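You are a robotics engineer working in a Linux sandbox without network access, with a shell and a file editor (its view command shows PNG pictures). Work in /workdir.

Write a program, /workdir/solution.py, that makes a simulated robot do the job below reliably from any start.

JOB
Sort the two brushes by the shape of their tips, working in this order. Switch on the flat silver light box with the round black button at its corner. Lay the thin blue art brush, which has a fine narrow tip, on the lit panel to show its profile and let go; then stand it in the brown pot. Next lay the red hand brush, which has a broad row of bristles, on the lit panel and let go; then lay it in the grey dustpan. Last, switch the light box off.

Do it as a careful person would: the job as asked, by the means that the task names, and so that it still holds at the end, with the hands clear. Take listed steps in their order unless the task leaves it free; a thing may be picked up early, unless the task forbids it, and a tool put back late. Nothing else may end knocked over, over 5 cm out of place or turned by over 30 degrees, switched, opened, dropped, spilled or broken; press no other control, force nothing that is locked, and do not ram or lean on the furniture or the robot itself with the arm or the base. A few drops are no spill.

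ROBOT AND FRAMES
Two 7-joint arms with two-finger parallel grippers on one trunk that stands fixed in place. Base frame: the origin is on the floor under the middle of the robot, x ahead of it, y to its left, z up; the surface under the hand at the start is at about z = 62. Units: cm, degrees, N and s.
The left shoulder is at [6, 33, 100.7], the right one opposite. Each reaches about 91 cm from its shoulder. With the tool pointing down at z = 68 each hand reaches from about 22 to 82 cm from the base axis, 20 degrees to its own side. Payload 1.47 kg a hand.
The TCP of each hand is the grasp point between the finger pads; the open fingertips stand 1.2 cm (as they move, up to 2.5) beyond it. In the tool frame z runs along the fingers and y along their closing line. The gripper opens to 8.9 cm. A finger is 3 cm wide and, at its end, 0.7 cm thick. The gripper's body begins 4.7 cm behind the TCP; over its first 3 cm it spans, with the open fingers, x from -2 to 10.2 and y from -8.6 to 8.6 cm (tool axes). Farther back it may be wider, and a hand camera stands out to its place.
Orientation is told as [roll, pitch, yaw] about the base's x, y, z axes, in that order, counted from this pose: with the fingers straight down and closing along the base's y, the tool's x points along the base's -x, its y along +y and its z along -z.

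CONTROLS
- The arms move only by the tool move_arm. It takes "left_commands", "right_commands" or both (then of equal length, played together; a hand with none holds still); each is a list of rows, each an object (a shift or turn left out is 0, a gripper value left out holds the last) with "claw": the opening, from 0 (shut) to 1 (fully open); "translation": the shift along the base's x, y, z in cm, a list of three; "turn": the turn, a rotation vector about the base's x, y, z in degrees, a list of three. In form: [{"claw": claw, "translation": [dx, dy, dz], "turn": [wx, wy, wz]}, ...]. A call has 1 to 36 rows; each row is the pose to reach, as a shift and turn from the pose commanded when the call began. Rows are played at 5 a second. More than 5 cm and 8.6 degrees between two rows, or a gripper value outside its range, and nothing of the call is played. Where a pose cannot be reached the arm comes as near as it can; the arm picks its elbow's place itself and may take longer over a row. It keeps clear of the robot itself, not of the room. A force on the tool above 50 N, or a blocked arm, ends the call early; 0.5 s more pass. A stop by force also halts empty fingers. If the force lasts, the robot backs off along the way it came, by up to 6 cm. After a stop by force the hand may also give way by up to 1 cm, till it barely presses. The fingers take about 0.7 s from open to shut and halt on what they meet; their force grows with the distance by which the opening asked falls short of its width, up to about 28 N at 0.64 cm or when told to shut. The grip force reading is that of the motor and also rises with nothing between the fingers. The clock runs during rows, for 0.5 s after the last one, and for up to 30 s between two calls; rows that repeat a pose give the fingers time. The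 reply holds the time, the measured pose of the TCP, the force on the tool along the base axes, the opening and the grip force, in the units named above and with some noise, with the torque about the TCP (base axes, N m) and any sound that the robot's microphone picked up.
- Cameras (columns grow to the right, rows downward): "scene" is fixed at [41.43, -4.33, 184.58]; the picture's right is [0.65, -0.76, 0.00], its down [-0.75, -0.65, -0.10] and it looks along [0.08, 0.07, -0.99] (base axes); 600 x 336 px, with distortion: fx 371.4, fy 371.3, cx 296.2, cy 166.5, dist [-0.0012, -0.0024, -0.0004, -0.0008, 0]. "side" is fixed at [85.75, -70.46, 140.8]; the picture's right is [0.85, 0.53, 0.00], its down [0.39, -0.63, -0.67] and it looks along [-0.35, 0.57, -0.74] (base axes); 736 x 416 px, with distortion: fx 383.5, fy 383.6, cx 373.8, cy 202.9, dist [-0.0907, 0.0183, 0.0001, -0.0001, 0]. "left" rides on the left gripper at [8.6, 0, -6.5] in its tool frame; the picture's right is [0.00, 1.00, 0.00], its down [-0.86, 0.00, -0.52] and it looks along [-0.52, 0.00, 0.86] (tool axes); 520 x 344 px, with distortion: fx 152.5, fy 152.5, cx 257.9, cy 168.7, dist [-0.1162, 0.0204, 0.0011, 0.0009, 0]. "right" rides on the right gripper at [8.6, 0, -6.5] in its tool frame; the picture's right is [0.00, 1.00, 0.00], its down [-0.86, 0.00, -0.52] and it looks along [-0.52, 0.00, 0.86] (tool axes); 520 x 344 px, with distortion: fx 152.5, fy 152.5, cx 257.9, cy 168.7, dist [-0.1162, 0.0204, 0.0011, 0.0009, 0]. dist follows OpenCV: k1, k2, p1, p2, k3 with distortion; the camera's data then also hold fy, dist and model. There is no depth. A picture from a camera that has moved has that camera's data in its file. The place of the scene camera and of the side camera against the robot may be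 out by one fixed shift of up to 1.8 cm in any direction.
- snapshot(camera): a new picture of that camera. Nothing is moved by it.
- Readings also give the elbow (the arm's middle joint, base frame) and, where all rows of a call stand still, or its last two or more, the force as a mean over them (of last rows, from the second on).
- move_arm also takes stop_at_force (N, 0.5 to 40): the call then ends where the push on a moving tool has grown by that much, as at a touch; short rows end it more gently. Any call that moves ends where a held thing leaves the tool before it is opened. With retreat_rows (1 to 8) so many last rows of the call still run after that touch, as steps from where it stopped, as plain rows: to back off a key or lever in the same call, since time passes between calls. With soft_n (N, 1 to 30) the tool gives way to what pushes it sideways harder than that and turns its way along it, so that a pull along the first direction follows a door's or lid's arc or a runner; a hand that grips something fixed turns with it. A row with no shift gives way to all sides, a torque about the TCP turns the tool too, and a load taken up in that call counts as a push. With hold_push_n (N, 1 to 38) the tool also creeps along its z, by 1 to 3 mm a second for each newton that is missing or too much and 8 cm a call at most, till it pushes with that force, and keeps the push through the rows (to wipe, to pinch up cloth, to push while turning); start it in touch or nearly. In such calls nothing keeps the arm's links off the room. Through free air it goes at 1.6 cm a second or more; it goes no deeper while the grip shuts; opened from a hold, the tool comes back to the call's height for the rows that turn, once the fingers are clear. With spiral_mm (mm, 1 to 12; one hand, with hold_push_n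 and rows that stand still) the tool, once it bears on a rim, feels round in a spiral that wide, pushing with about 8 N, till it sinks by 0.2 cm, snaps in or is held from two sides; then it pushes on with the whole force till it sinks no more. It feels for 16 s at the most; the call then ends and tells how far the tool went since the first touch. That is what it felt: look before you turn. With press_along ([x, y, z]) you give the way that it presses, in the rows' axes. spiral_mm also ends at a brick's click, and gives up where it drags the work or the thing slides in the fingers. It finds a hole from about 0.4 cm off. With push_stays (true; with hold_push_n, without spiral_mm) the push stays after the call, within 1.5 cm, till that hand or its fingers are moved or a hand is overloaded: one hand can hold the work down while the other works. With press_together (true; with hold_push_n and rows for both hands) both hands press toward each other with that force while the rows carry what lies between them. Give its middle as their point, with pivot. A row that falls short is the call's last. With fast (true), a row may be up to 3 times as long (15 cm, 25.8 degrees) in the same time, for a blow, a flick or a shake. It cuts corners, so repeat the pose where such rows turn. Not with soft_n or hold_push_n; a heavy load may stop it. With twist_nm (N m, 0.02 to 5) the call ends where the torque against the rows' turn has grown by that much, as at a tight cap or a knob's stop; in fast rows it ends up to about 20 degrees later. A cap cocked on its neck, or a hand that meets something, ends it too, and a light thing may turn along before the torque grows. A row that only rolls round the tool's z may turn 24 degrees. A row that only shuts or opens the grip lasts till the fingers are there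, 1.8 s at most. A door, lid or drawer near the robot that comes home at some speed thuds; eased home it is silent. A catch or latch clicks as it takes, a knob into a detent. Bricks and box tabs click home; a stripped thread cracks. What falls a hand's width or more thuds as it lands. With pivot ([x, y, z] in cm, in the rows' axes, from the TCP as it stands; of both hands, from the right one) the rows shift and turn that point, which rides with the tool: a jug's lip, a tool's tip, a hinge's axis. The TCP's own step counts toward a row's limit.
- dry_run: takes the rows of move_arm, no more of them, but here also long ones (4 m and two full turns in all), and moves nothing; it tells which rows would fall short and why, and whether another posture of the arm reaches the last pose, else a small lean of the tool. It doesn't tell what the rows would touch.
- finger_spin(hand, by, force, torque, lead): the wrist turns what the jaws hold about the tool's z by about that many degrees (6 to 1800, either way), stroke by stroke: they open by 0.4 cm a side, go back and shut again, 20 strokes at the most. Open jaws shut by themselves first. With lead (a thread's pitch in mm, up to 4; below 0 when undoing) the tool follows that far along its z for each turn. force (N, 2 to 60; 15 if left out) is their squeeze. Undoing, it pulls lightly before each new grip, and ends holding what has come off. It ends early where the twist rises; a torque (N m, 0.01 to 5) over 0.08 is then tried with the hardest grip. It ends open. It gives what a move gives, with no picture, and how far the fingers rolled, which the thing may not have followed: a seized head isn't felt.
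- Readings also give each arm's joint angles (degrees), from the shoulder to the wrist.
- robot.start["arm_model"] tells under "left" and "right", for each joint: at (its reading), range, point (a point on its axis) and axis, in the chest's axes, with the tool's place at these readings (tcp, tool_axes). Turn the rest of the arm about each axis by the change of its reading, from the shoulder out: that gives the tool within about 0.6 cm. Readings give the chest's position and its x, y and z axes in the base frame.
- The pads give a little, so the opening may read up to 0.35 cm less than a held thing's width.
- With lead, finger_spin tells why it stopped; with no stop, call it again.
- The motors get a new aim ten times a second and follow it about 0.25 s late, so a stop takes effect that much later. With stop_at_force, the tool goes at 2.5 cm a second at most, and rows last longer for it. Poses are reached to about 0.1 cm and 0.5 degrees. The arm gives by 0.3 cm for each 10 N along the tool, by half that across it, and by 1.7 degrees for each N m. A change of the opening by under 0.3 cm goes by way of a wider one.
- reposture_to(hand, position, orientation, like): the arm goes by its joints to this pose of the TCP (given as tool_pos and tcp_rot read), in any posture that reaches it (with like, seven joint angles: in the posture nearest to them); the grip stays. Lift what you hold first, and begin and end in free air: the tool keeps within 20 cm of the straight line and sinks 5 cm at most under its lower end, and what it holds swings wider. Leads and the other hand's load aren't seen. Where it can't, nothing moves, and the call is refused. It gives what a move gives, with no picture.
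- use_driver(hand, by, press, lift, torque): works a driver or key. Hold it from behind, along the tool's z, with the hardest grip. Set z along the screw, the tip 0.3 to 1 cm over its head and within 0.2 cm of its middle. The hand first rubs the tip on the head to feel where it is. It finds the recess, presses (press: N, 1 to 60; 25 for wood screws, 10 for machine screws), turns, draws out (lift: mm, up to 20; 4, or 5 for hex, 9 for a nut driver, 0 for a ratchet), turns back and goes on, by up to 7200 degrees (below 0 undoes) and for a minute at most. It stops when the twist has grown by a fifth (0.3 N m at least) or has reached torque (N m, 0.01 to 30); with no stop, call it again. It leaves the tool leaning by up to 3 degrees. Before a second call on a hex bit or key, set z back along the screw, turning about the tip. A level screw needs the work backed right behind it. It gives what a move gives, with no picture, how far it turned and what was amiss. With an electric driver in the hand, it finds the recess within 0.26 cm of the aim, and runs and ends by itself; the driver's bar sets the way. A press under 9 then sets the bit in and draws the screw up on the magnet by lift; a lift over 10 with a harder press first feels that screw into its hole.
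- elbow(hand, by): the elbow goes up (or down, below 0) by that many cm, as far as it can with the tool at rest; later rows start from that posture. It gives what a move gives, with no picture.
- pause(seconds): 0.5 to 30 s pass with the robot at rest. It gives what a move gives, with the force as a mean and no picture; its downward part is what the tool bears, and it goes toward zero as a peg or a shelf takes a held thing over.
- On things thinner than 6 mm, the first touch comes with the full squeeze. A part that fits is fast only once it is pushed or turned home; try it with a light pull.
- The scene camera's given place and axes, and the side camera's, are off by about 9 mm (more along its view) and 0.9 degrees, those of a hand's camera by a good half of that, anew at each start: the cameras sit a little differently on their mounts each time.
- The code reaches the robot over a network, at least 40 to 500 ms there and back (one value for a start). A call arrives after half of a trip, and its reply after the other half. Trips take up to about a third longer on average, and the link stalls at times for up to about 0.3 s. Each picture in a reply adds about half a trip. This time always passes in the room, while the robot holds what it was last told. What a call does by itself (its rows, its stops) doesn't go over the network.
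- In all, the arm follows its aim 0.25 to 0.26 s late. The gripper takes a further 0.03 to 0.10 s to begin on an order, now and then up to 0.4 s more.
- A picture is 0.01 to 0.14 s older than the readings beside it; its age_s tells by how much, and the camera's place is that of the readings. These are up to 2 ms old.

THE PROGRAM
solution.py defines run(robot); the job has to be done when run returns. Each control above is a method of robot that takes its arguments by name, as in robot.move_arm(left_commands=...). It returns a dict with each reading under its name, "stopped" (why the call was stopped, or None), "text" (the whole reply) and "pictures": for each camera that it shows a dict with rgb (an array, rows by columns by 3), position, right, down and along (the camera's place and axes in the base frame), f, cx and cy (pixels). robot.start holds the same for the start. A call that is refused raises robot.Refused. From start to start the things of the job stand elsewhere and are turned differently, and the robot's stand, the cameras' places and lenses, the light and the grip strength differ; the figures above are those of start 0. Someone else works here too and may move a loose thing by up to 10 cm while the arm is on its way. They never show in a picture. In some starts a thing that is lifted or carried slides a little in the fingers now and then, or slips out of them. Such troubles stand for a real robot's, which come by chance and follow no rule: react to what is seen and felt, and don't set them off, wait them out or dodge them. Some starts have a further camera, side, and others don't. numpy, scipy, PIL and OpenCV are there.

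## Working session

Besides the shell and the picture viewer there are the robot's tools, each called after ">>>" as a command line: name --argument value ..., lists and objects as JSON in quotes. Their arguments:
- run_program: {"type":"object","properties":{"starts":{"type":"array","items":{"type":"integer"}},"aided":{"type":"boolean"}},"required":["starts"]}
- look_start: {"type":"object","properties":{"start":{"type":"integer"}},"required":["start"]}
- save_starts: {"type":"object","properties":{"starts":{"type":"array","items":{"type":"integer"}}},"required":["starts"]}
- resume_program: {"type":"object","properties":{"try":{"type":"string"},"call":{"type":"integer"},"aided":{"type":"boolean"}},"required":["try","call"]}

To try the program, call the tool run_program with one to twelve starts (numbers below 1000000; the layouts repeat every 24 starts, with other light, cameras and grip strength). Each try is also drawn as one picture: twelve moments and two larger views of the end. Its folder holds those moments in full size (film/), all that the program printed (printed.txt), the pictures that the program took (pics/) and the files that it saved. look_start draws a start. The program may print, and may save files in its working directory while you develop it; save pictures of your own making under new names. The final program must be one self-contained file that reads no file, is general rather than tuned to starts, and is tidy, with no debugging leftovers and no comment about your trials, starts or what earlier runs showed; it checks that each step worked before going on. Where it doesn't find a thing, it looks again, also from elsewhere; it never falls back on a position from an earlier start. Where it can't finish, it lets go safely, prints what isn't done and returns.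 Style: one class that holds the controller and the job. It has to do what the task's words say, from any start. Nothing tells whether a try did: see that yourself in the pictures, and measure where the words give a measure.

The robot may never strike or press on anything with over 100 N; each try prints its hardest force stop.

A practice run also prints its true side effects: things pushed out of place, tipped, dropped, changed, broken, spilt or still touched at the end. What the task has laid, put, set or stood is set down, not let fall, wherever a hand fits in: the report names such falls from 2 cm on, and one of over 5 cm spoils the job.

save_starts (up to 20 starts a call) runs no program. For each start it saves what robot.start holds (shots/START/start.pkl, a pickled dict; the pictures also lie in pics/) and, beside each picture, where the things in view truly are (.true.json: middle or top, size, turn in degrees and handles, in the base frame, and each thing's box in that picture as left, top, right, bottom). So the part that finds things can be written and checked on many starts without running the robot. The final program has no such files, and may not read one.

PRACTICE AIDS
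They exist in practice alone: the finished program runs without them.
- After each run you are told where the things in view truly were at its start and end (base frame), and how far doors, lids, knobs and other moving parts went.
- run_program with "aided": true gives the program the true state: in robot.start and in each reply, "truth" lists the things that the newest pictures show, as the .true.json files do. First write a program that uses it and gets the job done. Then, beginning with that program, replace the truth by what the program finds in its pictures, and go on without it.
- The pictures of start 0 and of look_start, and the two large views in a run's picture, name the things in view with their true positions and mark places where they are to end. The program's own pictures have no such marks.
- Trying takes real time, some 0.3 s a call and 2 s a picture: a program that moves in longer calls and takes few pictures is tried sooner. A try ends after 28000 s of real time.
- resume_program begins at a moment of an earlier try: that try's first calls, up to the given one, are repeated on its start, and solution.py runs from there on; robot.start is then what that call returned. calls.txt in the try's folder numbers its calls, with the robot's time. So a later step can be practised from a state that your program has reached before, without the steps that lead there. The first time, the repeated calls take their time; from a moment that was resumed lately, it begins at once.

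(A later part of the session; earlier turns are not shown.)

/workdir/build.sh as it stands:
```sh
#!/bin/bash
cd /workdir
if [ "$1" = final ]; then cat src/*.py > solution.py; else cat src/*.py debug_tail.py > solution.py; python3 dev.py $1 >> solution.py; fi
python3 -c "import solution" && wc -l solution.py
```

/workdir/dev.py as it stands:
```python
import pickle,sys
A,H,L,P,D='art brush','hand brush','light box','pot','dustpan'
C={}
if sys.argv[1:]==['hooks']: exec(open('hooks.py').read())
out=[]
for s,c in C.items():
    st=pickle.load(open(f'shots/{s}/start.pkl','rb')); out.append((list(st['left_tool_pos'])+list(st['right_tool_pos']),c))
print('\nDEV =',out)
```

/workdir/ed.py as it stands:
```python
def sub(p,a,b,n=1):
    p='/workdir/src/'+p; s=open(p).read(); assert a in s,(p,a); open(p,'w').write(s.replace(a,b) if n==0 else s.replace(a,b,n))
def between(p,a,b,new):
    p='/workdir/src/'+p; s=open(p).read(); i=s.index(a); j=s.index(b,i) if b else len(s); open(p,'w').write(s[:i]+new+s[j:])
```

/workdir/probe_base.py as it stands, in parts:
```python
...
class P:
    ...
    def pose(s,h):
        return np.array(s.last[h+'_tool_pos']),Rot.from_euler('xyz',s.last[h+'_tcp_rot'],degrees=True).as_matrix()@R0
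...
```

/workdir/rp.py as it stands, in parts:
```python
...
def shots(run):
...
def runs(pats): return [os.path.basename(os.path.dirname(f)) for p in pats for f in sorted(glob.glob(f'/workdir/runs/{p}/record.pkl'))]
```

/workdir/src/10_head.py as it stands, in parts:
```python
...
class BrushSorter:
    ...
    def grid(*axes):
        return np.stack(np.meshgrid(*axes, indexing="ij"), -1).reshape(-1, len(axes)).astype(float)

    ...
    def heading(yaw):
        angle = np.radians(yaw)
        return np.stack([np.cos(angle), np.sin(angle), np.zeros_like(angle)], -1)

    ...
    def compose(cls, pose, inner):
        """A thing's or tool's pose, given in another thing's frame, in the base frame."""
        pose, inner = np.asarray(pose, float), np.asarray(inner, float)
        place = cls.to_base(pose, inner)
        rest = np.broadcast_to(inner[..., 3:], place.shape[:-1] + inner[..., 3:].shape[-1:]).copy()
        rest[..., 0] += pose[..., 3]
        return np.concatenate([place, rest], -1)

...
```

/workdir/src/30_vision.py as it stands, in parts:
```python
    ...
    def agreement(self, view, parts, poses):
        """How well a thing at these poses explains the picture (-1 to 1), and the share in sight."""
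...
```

```bash
cd /workdir && cat src/60_job.py; cat debug_tail.py; cat eb.py
```

```text
    # ------------------------------------------------------------------ looking about

    def survey(self):
        """Find the light box, the desk, the lamp and the things to sort."""
        for turn in (0, 40, -80):
            for hand in HANDS if turn else ():
                self.shift(hand, self.pose(hand) + [0, 0, 0, turn, 0])
            pictures = {camera: self.snapshot(camera) for camera in CAMERAS}
            for hand in HANDS:
                self.calibrate(hand, [pictures[hand]])
            views = [self.make_view(camera, pictures[camera]) for camera in CAMERAS]
            if self.notice(views, "light box"):
                break
        else:
            raise RuntimeError("the light box was not found")
        self.things["desk"] = self.fit_desk(views)
        for name in MOVABLE:
            self.notice(views, name)
        for inward in (30, 10):
            for hand in HANDS:
                self.unswivel(hand)
                self.travel(hand, self.rest_pose(hand, inward, 28))
            views = [self.look(camera) for camera in CAMERAS]
            if self.find_lamp(views):
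                break
        for name in MOVABLE:
            self.notice(views, name, least_share=0.97)

    def overlook(self, place):
        """Pictures of a place on the desk from a free hand above it or, with no place, of the whole desk."""
        if place is None:
            for hand in HANDS:
                self.rest(hand)
            return [self.look(camera) for camera in CAMERAS]
        poses = np.array([[*(place[:2] - back * self.heading(yaw)[:2]), DESK_Z + height, yaw, tilt]
                          for back, height, tilt in ((4, 22, 0), (4, 27, 0), (12, 22, 20))
                          for yaw in range(0, 360, 30)])
        cost, pose, hand = min([(*self.easiest(hand, poses), hand) for hand in HANDS if hand != self.holder],
                               key=lambda plan: plan[0])
        if cost > TOO_COSTLY:
            return []
        self.reach(hand, pose, FULL_OPENING)
        return [self.look(hand)]

    def search(self, name):
        """Find a thing anywhere on the desk: round its last place, from above, and part by part."""
        last = [self.things[name]] if name in self.things else []
        parts = self.to_base(self.things["desk"], self.grid([-16, 12], [-30, 0, 30], 0))
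        for place in [*last, None, *parts]:
            self.doubt[name] = np.inf
            if not self.notice(self.overlook(place), name):
                continue
            if self.doubt[name] < 1.2 or name == "light box":
                return
            self.doubt[name] = np.inf
            if self.notice(self.overlook(self.things[name]), name, 13):
                return
        raise RuntimeError(f"the {name} was not found")

    def locate(self, name):
        if self.doubt.get(name, np.inf) == np.inf:
            self.search(name)

    def close_look(self, hand, name):
        """Look afresh from a hand at a thing, and at what stands round it; returns the picture."""
        view = self.look(hand)
        for other in MOVABLE:
            if other != name and other in self.things and other not in self.handled:
                self.notice([view], other, 12, 0.97)
        self.doubt[name] = np.inf
        if not self.notice([view], name, 13, 0.45):
            self.shunned[hand].append((self.pose(hand), 4))
            raise RuntimeError(f"the {name} is no longer where it was")
        return view

    def glow(self, view):
        """How bright the panel looks, beside the desk and in itself."""
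        points = PANEL_MIDDLE + self.grid(np.linspace(-10, 10, 15), np.linspace(-16, 16, 21), 0)
        level, tone, seen = self.sample(view, self.to_base(self.things["light box"], points), "level", "tone", "seen")
        if seen.mean() < 0.1:
            raise RuntimeError("the panel is out of sight")
        return np.median((tone.mean(1) + level / 250)[seen > 0.9])

    def between_fingers(self, hand, name):
        """Whether a brush still lies where the open fingers have come down."""
        expected = self.things[name]
        if self.near(expected, self.missed, 1.5, 8):  # it has been found again at that very place
            return True
        view = self.look(hand)
        least_score, *_, parts = self.shapes[self.form[name]]
        poses = self.compose(expected, self.grid([-1, 0, 1], np.linspace(-0.8, 0.8, 9), 0, np.linspace(-3, 3, 5)))
        score, share = self.agreement(view, parts, poses)
        there = (score > 0.7 * least_score * share).any()
        if there and name == "art brush":
            poses, fits = self.art_brush_fits(view, poses[score.argmax()])
            there = any(self.near(pose, expected, 1.5, 10) for pose in poses[fits > fits.max() - 0.05])
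        if not there:
            self.missed = expected
        return there

    def out_of_balance(self, hand):
        """Whether the wrist feels the hand brush to be held far from where it should be."""
        across = self.heading(self.pose(hand)[3] - self.grasp[3] + 90)
        lever = 100 * across @ self.readings[hand + "_torque"] / HAND_WEIGHT
        return abs(HAND_BALANCE - lever - self.grasp[0]) > 4.5

    # ------------------------------------------------------------------ the job

    def switch(self, on):
        """Press the button with shut fingers, and see that the panel changes as wanted."""
        def presses():
            button = self.to_base(self.things["light box"], BUTTON)
            return self.backed_off(self.grid(*button, np.arange(0, 360, 15), 0), self.finger_reach(0))

        if self.shining == on:
            return
        self.locate("light box")
        plans = []
        for hand in HANDS:
            cost = self.pose_cost(hand, presses(), 0, ["light box"]) + self.detour(hand, self.pose(hand), presses())
            cost += 0.01 * np.abs(self.wrap(presses()[:, 3] - self.things["light box"][3] - 40))
            plans.append((cost.min(), hand, cost.argmin()))
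        _, hand, best = min(plans)
        self.reach(hand, self.backed_off(presses()[best], HOVER + 6), 0)
        view = self.close_look(hand, "light box")
        before = self.glow(view)
        button = self.match(view, "button", self.to_base(self.things["light box"], BUTTON), 2.5)
        if not button:
            self.doubt["light box"] = np.inf
            raise RuntimeError("the button was not found")
        press = np.append(button[0][:2], presses()[best, 2:])
        self.shift(hand, self.backed_off(press, 3))
        self.creep(hand, self.backed_off(press, -0.7), 5.0)
        self.withdraw(hand, self.backed_off(press, HOVER + 6))
        change = self.glow(self.look(hand)) - before
        if abs(change) > 0.2:
            self.shining = change > 0
        if self.shining != on:
            raise RuntimeError("the light box did not switch")

    def approach(self, name, target):
        """Bring a hand above a brush in a way that suits the target; returns the hand, its grasp and its skew."""
        for slack in (1.5, 2.0, 3.0, 3.0):
            cost, hand, grasp, skew = self.plan_grasp(name, target)
            if cost > 2 * TOO_COSTLY:
                self.doubt[name] = np.inf
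                raise RuntimeError(f"no way to take the {name}")
            form, planned = self.form[name], self.taking_pose(name, grasp, skew)
            self.reach(hand, self.backed_off(planned, HOVER), self.jaws(name, skew))
            self.close_look(hand, name)
            if self.form[name] == form and self.near(self.taking_pose(name, grasp, skew), planned, slack, 8):
                return hand, grasp, skew
        raise RuntimeError(f"the {name} was not seen to lie still")

    def grip(self, name, target):
        """Shut the fingers on a brush where it lies; tells whether they were in line with it."""
        hand, grasp, skew = self.approach(name, target)
        pose = self.taking_pose(name, grasp, skew)
        self.shunned[hand].append((self.pose(hand), 1.5))  # till it has worked
        self.shift(hand, self.backed_off(pose, HOVER - 3))
        self.creep(hand, pose - [0, 0, 0.3 * (name == "art brush" and not skew), 0, 0], 2.5)
        if self.pose(hand)[2] > pose[2] + 0.6 or not self.between_fingers(hand, name):
            self.doubt[name] = np.inf
            raise RuntimeError(f"the {name} is not between the fingers")
        self.set_jaws(hand, 0, 2)
        self.holder, self.held, self.grasp = hand, name, grasp
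        self.handled.add(name)
        self.check_hold()
        self.shunned[hand].pop()
        return not skew

    def pick(self, name, target):
        """Take a brush up; one that lies badly for the target is first laid anew, or turned where it lies."""
        self.locate(name)
        if target != "light box" and self.lies_badly(name):
            self.lay(name, "light box")
        if not self.grip(name, target):
            self.release()
            self.grip(name, target)
        hand, pose = self.holder, self.pose(self.holder)
        self.withdraw(hand, pose + [0, 0, 4, 0, 0])
        if name == "hand brush" and self.out_of_balance(hand):
            self.set_down(pose)
            self.release()
            self.doubt[name] = np.inf
            raise RuntimeError(f"the {name} was taken by its end")

    def bring(self, name, target):
        """Carry a brush to just above the target; returns the tool pose at which to set it down."""
        self.locate(target)
        if not self.held:
            self.pick(name, target)
        hand = self.holder
        for _ in range(4):
            cost, pose = self.plan_ending(target)
            if cost > 2 * TOO_COSTLY:
                raise RuntimeError(f"no way to bring the {name} to the {target}")
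            planned = self.things[target]
            outlook = hover = pose + [0, 0, POT_HEIGHT + 3 if target == "pot" else 8, 0, 0]
            if target == "pot":  # from straight above, it is out of the camera's sight
                outlook = self.easiest(hand, np.array([
                    hover - [*back * self.heading(pose[3]), 0, less] for back, less in ((12, 0), (7, 15), (2, 30))]))[1]
            self.reach(hand, outlook)
            if target == "light box" or self.form[name] == "brush on its back":  # its bristles blind the camera
                return pose
            self.close_look(hand, target)
            if self.near(self.things[target], planned, 1.5, 5):
                change = np.append(self.things[target][:3] - planned[:3], [0, 0])
                self.shift(hand, hover + change - [0, 0, 1, 0, 0])
                return pose + change
        raise RuntimeError(f"the {target} was not seen to stand still")

    def set_down(self, pose):
        """Lower the held brush until it is borne; returns how far above the given pose that was."""
        hand = self.holder
        if not self.creep(hand, pose - [0, 0, 0.6, 0, 0], 2.0):
            self.creep(hand, pose - [0, 0, 1.8, 0, 0], 2.0)
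        elif self.pose(hand)[2] > pose[2] + 0.8:
            self.creep(hand, pose, 4.0)  # levels a brush that hangs askew
        return self.pose(hand)[2] - pose[2]

    def release(self):
        hand = self.holder
        self.set_jaws(hand, self.jaws(self.let_go()), 3)
        self.withdraw(hand, self.backed_off(self.pose(hand), HOVER))

    def start_afresh(self, target):
        """After a bad fit at the target, lay the brush back on the panel so as to take it anew."""
        name = self.held
        self.withdraw(self.holder)
        self.lay(name, "light box")
        self.doubt[target] = np.inf
        raise RuntimeError(f"the {name} did not go into the {target}")

    def lay(self, name, target):
        """Lay a brush on the panel or in the dustpan, let go, and see that it lies there."""
        pose = self.bring(name, target)
        hand = self.holder
        if self.set_down(pose) > 2.0 and target == "dustpan":
            self.start_afresh(target)
        self.release()
        view = self.close_look(hand, name)
        self.notice([view], target, 12)
        brush, place = self.things[name], self.things[target]
        local = np.append(self.to_local(place, brush[:3]), brush[3] - place[3])
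        inside = (np.abs(local[:3] - PAN_MIDDLE) < 8).all() if target == "dustpan" else self.panel_margin(name, local) > -0.5
        if not inside:
            raise RuntimeError(f"the {name} does not lie well within the {target}")

    def stand(self, name, target):
        """Stand the art brush in the pot, tip up, let go, and see that it stands there."""
        if not self.held:
            self.locate(name)
            if self.form[name] == "standing brush":
                return
        pose = self.bring(name, target)
        hand = self.holder
        if self.set_down(pose) > 5.0:
            self.start_afresh(target)
        pot = self.spot(self.look(hand), target, target, 6, 0.5)
        if not pot or not self.near(pot[0], self.things[target], 3.2):
            raise RuntimeError(f"the {name} has come down beside the {target}")
        self.release()
        self.close_look(hand, name)
        if self.form[name] != "standing brush":
            raise RuntimeError(f"the {name} does not stand in the {target}")

    def lay_aside(self):
        """Put a brush that is still held down on the panel."""
        if self.held:
            self.lay(self.held, "light box")

    def put_down(self):
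        """Lower a brush that is still held onto whatever lies under the hand, and let go."""
        if self.held:
            pose = self.pose(self.holder)
            self.creep(self.holder, [*pose[:2], DESK_Z + self.grasp[2] - 1, *pose[3:]], 2.0)
            self.release()

    def persist(self, step, *arguments):
        """Try a step several times, from clear poses; tells whether it came off."""
        for _ in range(6):
            try:
                for hand in HANDS:
                    self.withdraw(hand)
                step(*arguments)
                return True
            except (RuntimeError, self.robot.Refused) as trouble:
                print("Setback:", trouble)
        return False

    def run(self):
        steps = [("find the things", self.survey),
                 ("switch the light box on", self.switch, True),
                 ("lay the art brush on the lit panel", self.lay, "art brush", "light box"),
                 ("stand the art brush in the pot", self.stand, "art brush", "pot"),
                 ("lay the hand brush on the lit panel", self.lay, "hand brush", "light box"),
                 ("lay the hand brush in the dustpan", self.lay, "hand brush", "dustpan"),
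                 ("switch the light box off", self.switch, False)]
        while steps and self.persist(*steps[0][1:]):
            steps.pop(0)
        if "desk" in self.things:
            if not self.persist(self.lay_aside):
                self.persist(self.put_down)
            if len(steps) > 1 and self.shining and self.persist(*steps[-1][1:]):
                steps.pop()
            for hand in HANDS:
                self.persist(self.rest, hand)
        print("Not done: " + "; ".join(step[0] for step in steps) if steps else "The job is done.")


def run(robot):
    BrushSorter(robot).run()


# ---- development wrapper
import time as _time, traceback as _tb
np.set_printoptions(precision=1, suppress=True, linewidth=200)
_NAMES = {"art brush": "art brush", "hand brush": "hand brush", "pot": "brush water pot", "dustpan": "dustpan", "light box": "light box"}
class _Spy:
    def __init__(s, robot):
        s._r = robot; s.start = robot.start; s.Refused = robot.Refused; s.n = 0; s.T = {}; s.note(robot.start)
    def note(s, rep):
        t = rep.get("truth") or []
        s.fresh = {x["name"] for x in t}
        for x in t: s.T[x["name"]] = x
    def __getattr__(s, k):
        f = getattr(s._r, k)
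        def g(**a):
            s.n += 1
            try: rep = f(**a)
            except s.Refused as e:
                print(f"#{s.n} {k} REFUSED {str(e)[:200]}"); raise
            if k == "snapshot":
                s.note(rep); print(f"#{s.n} snap {a['camera']}")
            else:
                h = a.get("hand") or ("left" if "left_commands" in a else "right")
                heard = [l for l in rep["text"].splitlines() if "heard" in l]
                print(f"#{s.n} {k[:4]} {h[0]} t{rep['time_s']:.0f} p{rep[h+'_tool_pos']} r{rep[h+'_tcp_rot']} F{rep[h+'_ft_force']} w{rep[h+'_width']} q{np.round(rep[h+'_joint angles']).astype(int).tolist()}", (rep["stopped"] or "")[:110], *heard)
            return rep
        return g
def _wrap(name, show):
    f = getattr(BrushSorter, name)
    def g(self, *a, **k):
        t = _time.process_time(); r = f(self, *a, **k); show(self, a, r, _time.process_time() - t); return r
    setattr(BrushSorter, name, g)
def _noticed(self, a, r, t):
    n = a[1]; T = self.robot.T.get(_NAMES[n]); txt = ""
    if r and T and T.get("centre") and _NAMES[n] in self.robot.fresh:
        p = self.things[n]; txt = f"err {np.array(p[:2]) - T['centre'][:2]} {self.wrap(p[3] - T['yaw'] - 90 * (n == 'light box')) * (n != 'pot'):.0f} tilt {T.get('tilt')}"
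    print(f"   {n}: {r} {self.things.get(n)} {self.form.get(n) if self.form.get(n) != n else ''} d{self.doubt.get(n, 99):.1f} sc {self._sc} {txt}"); self._sc = []
def _matched(self, a, r, t):
    if a[1] != "button": self._sc.append((round(r[1], 2), round(r[2], 2)) if r else 0)
BrushSorter._sc = []
_wrap("match", _matched); _wrap("notice", _noticed)
for _n in ("plan_grasp", "plan_ending", "find_lamp", "glow", "between_fingers", "out_of_balance", "set_down"):
    _wrap(_n, lambda self, a, r, t, n=_n: print(f"   {n} {[x for x in a if isinstance(x, str)]} -> {r} {self.things.get('lamp') if n == 'find_lamp' else ''} ({t:.1f}s)"))
import copy as _copy, pickle as _pickle, sys as _sys
_LOG = []
def _looked(self, a, r, t):
    _LOG.append(_copy.deepcopy(dict(call=self.robot.n, camera=a[0], why=[_sys._getframe(k).f_code.co_name for k in (3, 4)],
        readings={k: v for k, v in self.readings.items() if k not in ("pictures", "truth", "arm_model")},
        truth={k: v for k, v in self.robot.T.items() if k in self.robot.fresh},
        state={k: getattr(self, k) for k in ("things", "doubt", "form", "holder", "held", "grasp", "camera_shift", "wood", "solids", "handled")})))
    T = self.robot.T.get(self.held)
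    if T and self.held in self.robot.fresh and T.get("centre"):
        tcp, tool = self.measured(self.holder); mid = (np.array([0, 0, 0.5 if self.held == "art brush" else 3.9]) - self.grasp[:3]) @ self.tool_axes(self.grasp)
        print(f"   in hand: off {(np.array(T['centre']) - tcp) @ tool - mid} tilt {T.get('tilt')}")
_wrap("snapshot", _looked)
def _hooks(B, cfg):
    print("DEV", cfg)
    plan, grasps, reach, skews = B.plan_grasp, B.grasps, B.reach, dict(SKEWS)
    def plan_grasp(name, target):
        want = cfg.get(("force", name, target)) if name not in B.handled or target != "light box" and not cfg.get(("once", name)) else None
        if not want: return plan(name, target)
        SKEWS[name] = want[1]
        def g(n):
            G, d = grasps(n); return G, d + 6 * (G[:, 4] != want[0])
        B.grasps = g
        try: r = plan(name, target)
        finally: B.grasps = grasps; SKEWS.update(skews)
        return (0, *r[1:])
    def reach2(hand, goal, opening=None):
        f = _sys._getframe(1)
        key = ("drop", B.held, f.f_locals.get("target")) if f.f_code.co_name == "bring" else None
        if key in cfg:
            share, roll = cfg.pop(key); B.rest(HANDS[hand == "left"])
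            corners = np.vstack([B.pose(hand), B.route(hand, goal)]); k = int(share * 4)
            B.glide(hand, np.vstack([corners[1:k + 1], corners[k] + (share * 4 - k) * (corners[k + 1] - corners[k])]))
            t = B.heading(B.pose(hand)[3]) * roll; n = int(abs(roll) // 8) + 1
            B.robot.move_arm(**{hand + "_commands": [{"turn": (t * (i + 1) / n).tolist()} for i in range(n)]})
            B.robot.move_arm(**{hand + "_commands": [{"claw": 0.9}] * 3})
            B.readings.update(B.robot.move_arm(**{hand + "_commands": [{"turn": (-t * (i + 1) / n).tolist(), "claw": 0} for i in range(n)] + [{"turn": (-t).tolist()}] * 5}))
            B.check_hold()
        reach(hand, goal, opening)
    B.plan_grasp, B.reach = plan_grasp, reach2
    if any(k[0] == "force" for k in cfg): B.lies_badly = lambda name: False
def run(robot):
    B = BrushSorter(_Spy(robot))
    for key, cfg in DEV:
        if np.abs(np.array(robot.start["left_tool_pos"] + robot.start["right_tool_pos"]) - key).max() < 0.5: _hooks(B, cfg)
    try: B.run()
    except Exception: _tb.print_exc()
    _pickle.dump(dict(log=_LOG, start={k: v for k, v in robot.start.items() if k != "pictures"}), open("record.pkl", "wb"))
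    print("\n".join(["."] * 3 + [" " * 2600]))
import sys; from rp import *
rng=np.random.default_rng(0)
for run in runs(sys.argv[1:]):
    for e in shots(run):
        if 'between_fingers' not in e['why']: continue
        B,v,p=e['make'](); o=B.pose(e['camera'])
        name=min(('art brush','hand brush'),key=lambda n:np.linalg.norm(o[:2]-B.things[n][:2]))
        B.look=lambda h:v; P=B.things[name].copy(); out=''
        least,*_,parts=B.shapes[B.form[name]]; s,sh=B.agreement(v,parts,B.compose(P,B.grid([-1,0,1],np.linspace(-.8,.8,9),0,np.linspace(-3,3,5))))
        for d in range(-10,11):
            B.missed=np.zeros(4); B.things[name]=B.compose(P,[d,0,0,0]); out+='#' if B.between_fingers(e['camera'],name) else '.'
        n=0
        for k in range(30):
            B.missed=np.zeros(4); B.things[name]=B.compose(P,[*(rng.uniform(5,10)*B.heading(rng.uniform(0,360))),rng.uniform(-15,15)]); n+=B.between_fingers(e['camera'],name)
        print(run,e['call'],B.form[name],f'{(s/sh).max():.2f}',out,n)
```

```bash
cd /workdir && cat rp.py; ls runs; cat > eh.py <<'EOF'
import sys; from rp import *
rng=np.random.default_rng(0)
for run in runs(sys.argv[1:]):
    for e in shots(run):
        if 'between_fingers' not in e['why']: continue
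        B,v,p=e['make'](); o=B.pose(e['camera'])
        name=min(('art brush','hand brush'),key=lambda n:np.linalg.norm(o[:2]-B.things[n][:2]))
        if name=='art brush': continue
        P=B.things[name].copy()
        least,*_,parts=B.shapes[B.form[name]]
        def sc(P):
            s,sh=B.agreement(v,parts,B.compose(P,B.grid([-1,0,1],np.linspace(-.8,.8,9),0,np.linspace(-3,3,5)))); i=s.argmax(); return s[i]/sh[i], sh[i]
        al=[sc(B.compose(P,[d,0,0,0]))[0] for d in range(-10,11,2)]
        rs=sorted(sc(B.compose(P,[*(rng.uniform(5,10)*B.heading(rng.uniform(0,360))),rng.uniform(-15,15)]))[0] for k in range(40))
        print(run[-12:],e['call'],B.form[name][:18].ljust(18),'sh %.2f'%sc(P)[1],' '.join('%.2f'%a for a in al),'| rnd',' '.join('%.2f'%a for a in rs[-4:]))
EOF
./build.sh; export OMP_NUM_THREADS=1; python3 eh.py '02*' 2>&1 | tail -40
```

```text
# replay harness: recorded snapshots with the state at that moment
import sys,glob,pickle,json,types,copy,os,numpy as np,cv2
src=''.join(open(f).read() for f in sorted(glob.glob('/workdir/src/*.py')))
M=types.ModuleType('m'); exec(src,M.__dict__)
np.set_printoptions(precision=1,suppress=True,linewidth=220)
NAMES={"art brush":"art brush","hand brush":"hand brush","pot":"brush water pot","dustpan":"dustpan","light box":"light box"}
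class R:
    Refused=KeyError
    def __init__(s,st): s.start=st
def pic(f):
    j=json.load(open(f[:-4]+'.json')); j['rgb']=cv2.imread(f)[...,::-1].copy(); return j
def shots(run):
    rec=pickle.load(open(f'/workdir/runs/{run}/record.pkl','rb'))
    fs=[f for f in sorted(glob.glob(f'/workdir/runs/{run}/pics/*.png')) if not os.path.basename(f).startswith('000_')]
    B0=M.BrushSorter(R(rec['start']))
    for k in ('scene','left','right'): B0.make_view(k,pic(f'/workdir/runs/{run}/pics/000_{k}.png'))
    for f,e in zip(fs,rec['log']):
        e['file']=f; e['run']=run
        def make(e=e,f=f):
            B=copy.copy(B0); B.rays=B0.rays; B.readings=dict(e['readings'])
            for k,v in copy.deepcopy(e['state']).items():
                if k=='solids': v={**v,**M.SOLIDS}
                k=='wood' or setattr(B,k,v)
            p=pic(f); return B,B.make_view(e['camera'],p),p
        e['make']=make
        yield e
def true_pose(e,name):
    T=e['truth'].get(NAMES[name])
    if not T or not T.get('centre'): return None
    return np.array([*T['centre'],T['yaw']+90*(name=='light box'),T.get('tilt',0)])
def runs(pats): return [os.path.basename(os.path.dirname(f)) for p in pats for f in sorted(glob.glob(f'/workdir/runs/{p}/record.pkl'))]
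003_start0
004_start1
007_start0
007_start1
008_start0
008_start1
009_start0
009_start1
010_start0
010_start1
010_start2
010_start3
011_start2
012_start0
012_start2
013_start10
013_start11
013_start12
013_start13
013_start14
013_start15
013_start4
013_start5
013_start6
013_start7
013_start8
013_start9
014_start10
014_start11
014_start12
014_start13
014_start14
014_start16
014_start4
014_start5
014_start6
014_start7
014_start8
014_start9
015_start8
016_start10
016_start17
016_start18
016_start19
016_start2
016_start20
016_start21
016_start22
016_start23
016_start3
017_start2
017_start23
017_start24
017_start37
017_start38
017_start40
018_start23
018_start37
018_start38
018_start40
019_start37
019_start38
019_start40
020_start37
020_start38
020_start40
021_start38
022_start64
022_start65
022_start66
022_start67
1398 solution.py
020_start37 77 hand brush         sh 0.94 0.48 0.49 0.52 0.57 0.67 0.74 0.79 0.79 0.91 0.91 0.91 | rnd 0.42 0.43 0.54 0.54
020_start37 104 brush on its back  sh 0.83 0.28 0.32 0.47 0.66 0.74 0.88 0.79 0.61 0.47 0.34 0.05 | rnd 0.29 0.29 0.44 0.55
020_start37 116 brush on its back  sh 0.78 0.37 0.57 0.61 0.70 0.79 0.82 0.68 0.68 0.61 0.31 0.12 | rnd 0.50 0.58 0.62 0.68
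020_start40 57 hand brush         sh 0.77 0.84 0.79 0.82 0.83 0.85 0.92 0.92 0.75 0.67 0.65 0.52 | rnd 0.61 0.63 0.71 0.72
020_start40 70 hand brush         sh 0.94 0.48 0.54 0.59 0.64 0.78 0.82 0.92 1.00 0.96 0.88 0.87 | rnd 0.44 0.45 0.48 0.98
020_start40 84 brush on its back  sh 0.76 0.42 0.58 0.62 0.83 0.95 0.91 0.88 0.73 0.66 0.44 0.26 | rnd 0.63 0.63 0.64 0.66
022_start64 56 hand brush         sh 0.76 0.79 0.71 0.76 0.76 0.79 0.87 0.87 0.70 0.61 0.61 0.49 | rnd 0.37 0.43 0.59 0.61
022_start64 71 hand brush         sh 0.94 0.48 0.52 0.58 0.64 0.73 0.82 0.85 0.99 0.99 0.88 0.87 | rnd 0.60 0.81 0.85 0.98
022_start65 49 hand brush         sh 0.96 0.49 0.49 0.53 0.57 0.69 0.74 0.79 0.79 0.91 0.91 0.79 | rnd 0.49 0.49 0.61 0.92
022_start65 61 hand brush         sh 0.95 0.46 0.46 0.49 0.56 0.69 0.74 0.77 0.80 0.93 0.93 0.81 | rnd 0.50 0.56 0.83 0.84
022_start67 53 hand brush         sh 0.96 0.47 0.48 0.48 0.53 0.65 0.70 0.70 0.70 0.77 0.93 0.88 | rnd 0.45 0.46 0.51 0.93
022_start67 70 hand brush         sh 0.95 0.36 0.42 0.47 0.48 0.58 0.65 0.69 0.69 0.77 0.91 0.91 | rnd 0.35 0.40 0.53 0.54
```

```bash
cd /workdir && python3 - <<'EOF'
from ed import *
sub('src/60_job.py','there = (score > 0.7 * least_score * share).any()','there = (score > (least_score - 0.07) * share).any()')
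EOF
grep -n "least_score - 0.07" src/60_job.py; ./build.sh; cat f1.txt f2.txt | cut -c1-200 | tail; cat sb.sh
```

```text
1398 solution.py
255 ok calls 100 sw 30 el 4 re 0/0  MOVE art [ 40. -22.  62. 258.]; #22 art brush gone; MOVE pot [ 64. -10.  62.   3.]; DROP [  30.  -35.   62. -133.] brush on its back; #63 hand brush lost 26s
256 ok calls 106 sw 25 el 4 re 1/0  MOVE han [ 41. -10.  62. 235.]; #55 hand brush gone; MOVE han [ 46.  -7.  62. 267.]; #65 hand brush gone 25s
257 ok calls 107 sw 38 el 7 re 0/0  DROP [  59.    5.   64. -113.] art brush; #25 art brush lost; MOVE han [ 40.   0.  62. 266.]; #63 hand brush gone; MOVE dus [ 58. -37.  62.  -0.] 21s
258 ok calls 125 sw 37 el 4 re 1/0  MOVE art [ 51.  -2.  62. 118.]; #25 art brush gone; MOVE pot [55. 41. 62. 10.]; DROP [  71.  -10.   64. -346.] hand brush; #100 hand brush lost 17s
259 ok calls 107 sw 36 el 5 re 2/0  DROP [  71.   -5.   64. -142.] brush on its left; #71 hand brush lost; MOVE han [  65.    0.   64. -132.]; #78 hand brush gone 14s
260 ok calls 125 sw 15 el 1 re 2/0  MOVE pot [59. 33. 62. 25.]; DROP [ 68.   7.  64. 115.] art brush; #42 art brush lost; MOVE art [ 59.  10.  64. 102.]; #54 art brush gone 20s
261 ok calls 85 sw 11 el 0 re 2/0   12s
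262 FAIL calls 207 sw 24 el 9 re 1/0 ['limit7 r by 2 reposture_to<unswivel<survey@5', 'limit7 r by 2 travel<survey@6'] MOVE art [ 68.  -5.  64. 130.]; #38 art brush gone; DROP [ 69.  -2.  64. 125.] ar
263 ok calls 95 sw 17 el 4 re 0/0  MOVE han [ 67.  16.  64. -92.]; #65 hand brush gone 13s
264 ok calls 112 sw 30 el 3 re 1/0  MOVE art [52. 24. 64. 89.]; #23 art brush gone; DROP [ 54.  17.  64. 267.] art brush; #34 art brush lost; MOVE art [ 63.  17.  64. 256.]; #42 art brush gone 18s
for d in runs/$1_*; do echo "${d#runs/}: $(awk '/^#/{n=$1} /Setback|Not done|job is done|Trace/{print n" "$0}' $d/printed.txt | sed 's/Setback: //' | uniq -c -f1 | tr -s ' ' | cut -c1-110 | tr '\n' ';')"; doneTraceback (most recent call last):
  File "<stdin>", line 2, in <module>
  File "/workdir/ed.py", line 2, in sub
    p='/workdir/src/'+p; s=open(p).read(); assert a in s,(p,a); open(p,'w').write(s.replace(a,b) if n==0 else s.replace(a,b,n))
                           ~~~~^^^
FileNotFoundError: [Errno 2] No such file or directory: '/workdir/src/src/60_job.py'
```

```bash
cd /workdir && python3 - <<'EOF'
from ed import *
sub('60_job.py','there = (score > 0.7 * least_score * share).any()','there = (score > (least_score - 0.07) * share).any()')
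EOF
grep -n "least_score - 0.07" src/60_job.py; ./build.sh; grep FAIL f1.txt f2.txt | cut -c1-1200; cat fz.py
```

```text
93:        there = (score > (least_score - 0.07) * share).any()
1398 solution.py
f2.txt:262 FAIL calls 207 sw 24 el 9 re 1/0 ['limit7 r by 2 reposture_to<unswivel<survey@5', 'limit7 r by 2 travel<survey@6'] MOVE art [ 68.  -5.  64. 130.]; #38 art brush gone; DROP [ 69.  -2.  64. 125.] art brush; #49 art brush lost; DROP [  70.   -3.   64. -260.] brush on its left; #87 hand brush lost; #117 no way to take hand brush; #134 no way to take hand brush; #150 no way to take hand brush; #166 no way to take hand brush; #182 no way to take hand brush; #198 no way to take hand brush; #207 Not done: lay hand brush in dustpan 39s
# kinematic fuzzing of the whole job: fz.py first last [level]
import sys,time,pickle,copy,io,contextlib,numpy as np
from rp import M
from scipy.spatial.transform import Rotation
L=pickle.load(open('layouts.pkl','rb'))
class Rob:
    class Refused(Exception): pass
    def __init__(s,st): s.start=st
    def elbow(s,hand,by):
        B=s.B; q=B.joints(hand); lo,hi=B.arms[hand]['range'].T; z0=None; B.count['elbow']+=1; B.calls+=1
        for _ in range(150):
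            tcp,tool,pts,ax=B.chain(hand,q[None]); J=np.concatenate([np.cross(ax[0],tcp[0]-pts[0]),30*ax[0]],1).T
            n=np.linalg.svd(J)[2][-1]; z=pts[0,3,2]; z0=z if z0 is None else z0
            dz=(np.cross(ax[0,:3],pts[0,3]-pts[0,:3])[:,2]*n[:3]).sum()
            if abs(dz)<0.8 or z-z0>by: break
            new=q+np.sign(dz)*n*2
            if (new<lo+5).any() or (new>hi-5).any(): break
            q=B.follow(hand,new,B.pose(hand)[None,None])[0][0,-1]; B.check(hand,q[None])
        B.readings[hand+'_joint angles']=q; return {}
    def reposture_to(s,hand,position,orientation,like):
        B=s.B; B.count['repo']+=1; B.calls+=1; pose=np.array([*position,orientation[2],-orientation[1]])
        q=B.follow(hand,np.array(like),np.repeat(pose[None,None],4,1))[0][0,-1]
        path=np.linspace(B.joints(hand),q,20); tcp=B.chain(hand,path)[0]; a,b=tcp[0],tcp[-1]
        t=np.clip((tcp-a)@(b-a)/max((b-a)@(b-a),1e-6),0,1); dev=np.linalg.norm(tcp-a-t[:,None]*(b-a),axis=1).max()
        pass
        B.check(hand,path); B.put(hand,q); return {}
class F(M.BrushSorter):
    def __init__(B,seed,level):
        things,st=L[seed%24]; r=Rob(st); r.B=B; super().__init__(r); B.rng=np.random.default_rng(seed); B.level=level
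        B.T=copy.deepcopy(things); B.TF={n:n for n in M.MOVABLE}; B.lit=False; B.inhand=None; B.log=[]; B.calls=0; B.maxsw=0
        import collections; B.count=collections.Counter(); B.moves=level; B.drops=level>1; B.readings['stopped']=None; B.bad=set()
    def put(B,h,q):
        tcp,tool,_,_=B.chain(h,q[None]); e=Rotation.from_matrix(tool[0]@M.TOOL_DOWN).as_euler('xyz',degrees=True)
        B.readings.update({h+'_joint angles':q,h+'_tool_pos':tcp[0].tolist(),h+'_tcp_rot':e.tolist()}); B.aim[h]=B.measured(h)
        if tcp[0,2]<80: B.maxsw=max(B.maxsw,abs(q[2]))
    def check(B,h,q):
        lo,hi=B.arms[h]['range'].T
        import traceback; why='<'.join(f.name for f in traceback.extract_stack()[::-1][1:7] if f.name not in('send','glide','persist','run','reach','one'))
        over=np.maximum(lo-q,q-hi).max(0)
        if over.max()>1.5: B.bad.add(f'limit{1+over.argmax()} {h[0]} by {over.max():.0f} {why}@{B.calls}')
        if 'desk' not in B.things: return
        balls=B.arm_balls(h,q,B.hand_balls(B.opening(h)))
        for n in ('robot','desk','lamp','pot','dustpan'):
            if n in B.things and (c:=B.crowding(balls,[m for m in B.things if m!=n])).max()>12:
                k=B.crowding(balls[c.argmax()][:,None],[m for m in B.things if m!=n]).argmax(); B.bad.add(f'hit {n} {h[0]} {c.max():.0f} ball{k} {balls[c.argmax(),k].round()} q{q[c.argmax()].round()} {why}@{B.calls}')
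        o=B.present_balls(M.HANDS[h=='left']); d=np.linalg.norm(balls[:,1:,None,:3]-o[1:,:3],axis=3)-balls[:,1:,None,3]-o[1:,3]
        if d.min()<0: B.bad.add('arms@%d'%B.calls)
    def send(B,h,poses,opening=None,**o):
        B.calls+=1; drop=B.inhand and B.holder==h and B.drops and not o and B.rng.random()<0.12
        if drop: poses=poses[:1+B.rng.integers(len(poses))]
        q=B.follow(h,B.joints(h),np.repeat(poses,2,0)[None])[0][0]; B.check(h,q[1::2]); lo,hi=B.arms[h]['range'].T; B.put(h,np.clip(q[-1],lo,hi))
        if opening is not None: B.readings[h+'_width']=opening
        if drop:
            n=B.inhand; form=B.TF[n] if n=='art brush' else B.rng.choice(M.LOOKS_ONCE_HANDLED[n]); p=B.pose(h)
            if B.jolt(n,np.array([p[0],p[1],62,p[3]]),0,6,180,form): B.inhand=None; B.drops=B.rng.random()<0.3; B.readings[h+'_width']=0; B.log.append(f'DROP {B.T[n].round()} {form}')
        B.check_hold()
        if o and B.moves and B.rng.random()<0.2 and not B.inhand:
            n=min(('art brush','hand brush'),key=lambda n:np.linalg.norm(B.T[n][:2]-poses[-1,:2]))
            if np.linalg.norm(B.T[n][:2]-poses[-1,:2])<9 and B.jolt(n,B.T[n],5,10,35,B.TF[n]): B.moves-=1; B.log.append(f'MOVE {n[:3]} {B.T[n].round()}')
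        if not o and B.moves and B.inhand and B.rng.random()<0.05:
            n=M.HOME[B.inhand]
            if np.linalg.norm(B.T[n][:2]-poses[-1,:2])>18 and B.jolt(n,B.T[n],5,10,35,n): B.moves-=1; B.log.append(f'MOVE {n[:3]} {B.T[n].round()}')
        if o and np.linalg.norm(poses[-1,:2]-B.to_base(B.T['light box'],M.BUTTON)[:2])<1.2 and B.opening(h)<0.2: B.lit=not B.lit
        return 'touch' if o else None
    def jolt(B,name,base,r0,r1,turn,form):
        rng=B.rng; keep=B.things,B.form,B.held; B.things,B.form,B.held={**B.T,'robot':np.zeros(4)},{**B.TF,name:form},None
        try:
            for _ in range(60):
                p=base+[*(rng.uniform(r0,r1)*B.heading(rng.uniform(0,360)))[:2],0,rng.uniform(-turn,turn)]; p[2]=B.ground(p[:3])
                if name in ('pot','dustpan'):
                    pts=B.to_base(p,np.array([[0,0,0]] if name=='pot' else [[-17,0,0],[17,12,0],[17,-12,0],[-4,12,0],[-4,-12,0],[6,12,0]])); balls=np.column_stack([pts+[0,0,1],np.full(len(pts),4 if name=='pot' else 0.5)])
                    if p[2]>63: continue
                else: balls=B.thing_balls(name); balls[:,:3]=B.to_base(p,balls[:,:3])
                on=p[2]>63
                if not B.on_desk(balls[:,:3],0).all() or on and (B.ground(balls[:,:3])<63).mean()>0.3: continue
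                if B.crowding(balls[None],(name,'light box') if on else (name,))[0]<4: B.T[name]=p; B.TF[name]=form; return True
        finally: B.things,B.form,B.held=keep
    def creep(B,h,goal,force):
        goal=np.array(goal,float); goal[2]+=0.6*bool(B.held); return super().creep(h,goal,force)
    def set_jaws(B,h,opening,rows=1):
        B.calls+=1
        if opening==0:
            p=B.pose(h); tip=B.backed_off(p,-2.5)
            for n in ('art brush','hand brush'):
                l=B.to_local(B.T[n],tip[:3])
                if abs(l[1])<3 and abs(l[0])<10 and B.TF[n]!='standing brush':
                    B.inhand=n; opening=M.WIDTH[B.TF[n]]
        elif B.inhand:
            n=B.inhand; B.inhand=None; B.T[n]=B.things[n].copy()
            if n=='art brush' and np.linalg.norm(B.pose(h)[:2]-B.T['pot'][:2])<5: B.T[n]=B.T['pot'].copy(); B.TF[n]='standing brush'
            elif B.T[n][2]>63 and B.lit: B.count['shown '+n]+=1
        B.readings[h+'_width']=opening
    def snapshot(B,c): B.calls+=1; return c
    def calibrate(B,*a): pass
    def make_view(B,c,p): return {'camera':c,'origin':np.array([41,-4,184.]) if c=='scene' else B.measured(c)[0]+B.measured(c)[1]@[8.6,0,-6.5]}
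    def fit_desk(B,v): return B.T['desk']
    def find_lamp(B,v): B.things['lamp']=B.T['lamp']; B.solids['lamp']=(5.0,[(0,0,1,0,0,9,8)]); return True
    def spot(B,v,name,form,reach,least):
        T=B.T[name]
        if form!=B.TF.get(name,name) or reach and np.linalg.norm(T[:2]-B.things[name][:2])>reach or name==B.inhand: return None
        if v['camera']!='scene' and np.linalg.norm(T[:2]-v['origin'][:2])>45: return None
        return T+B.rng.normal(size=4)*[.25,.25,0,.8],0.9,1.0
    def match(B,v,form,middle,r,least=0.5): return np.append(B.to_base(B.T['light box'],M.BUTTON),0),1,1
    def glow(B,v): return 0.8+0.9*B.lit
    def between_fingers(B,h,n): B.calls+=1; return B.near(B.T[n],B.things[n],2.5,10)
    def out_of_balance(B,h): return False
def one(seed,level,verbose=False):
    B=F(seed,level); t=time.time()
    class W:
        def write(s,x):
            if x.strip() and x!='Setback:': B.log.append(f'#{B.calls} '+x.strip().replace('the ','').replace(' is not between fingers',' gone').replace(' is not in fingers',' lost'))
    with contextlib.redirect_stdout(W()): B.run()
    ok=B.TF['art brush']=='standing brush' and np.linalg.norm(B.T['hand brush'][:2]-B.T['dustpan'][:2])<13 and not B.lit and B.count['shown art brush'] and B.count['shown hand brush'] and not B.inhand
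    import itertools
    log=[k+(f' x{n}' if (n:=len(list(g)))>1 else '') for k,g in itertools.groupby(B.log)]
    print(seed,'ok' if ok else 'FAIL',f'calls {B.calls} sw {B.maxsw:.0f} el {B.count["elbow"]} re {B.count["repo"]}/{B.count["refused"]}',sorted(B.bad) or '','; '.join(log[:-1] if ok else log),f'{time.time()-t:.0f}s',flush=True)
    return B
if __name__=='__main__':
    for seed in range(int(sys.argv[1]),int(sys.argv[2])): one(seed,int(sys.argv[3]))
```

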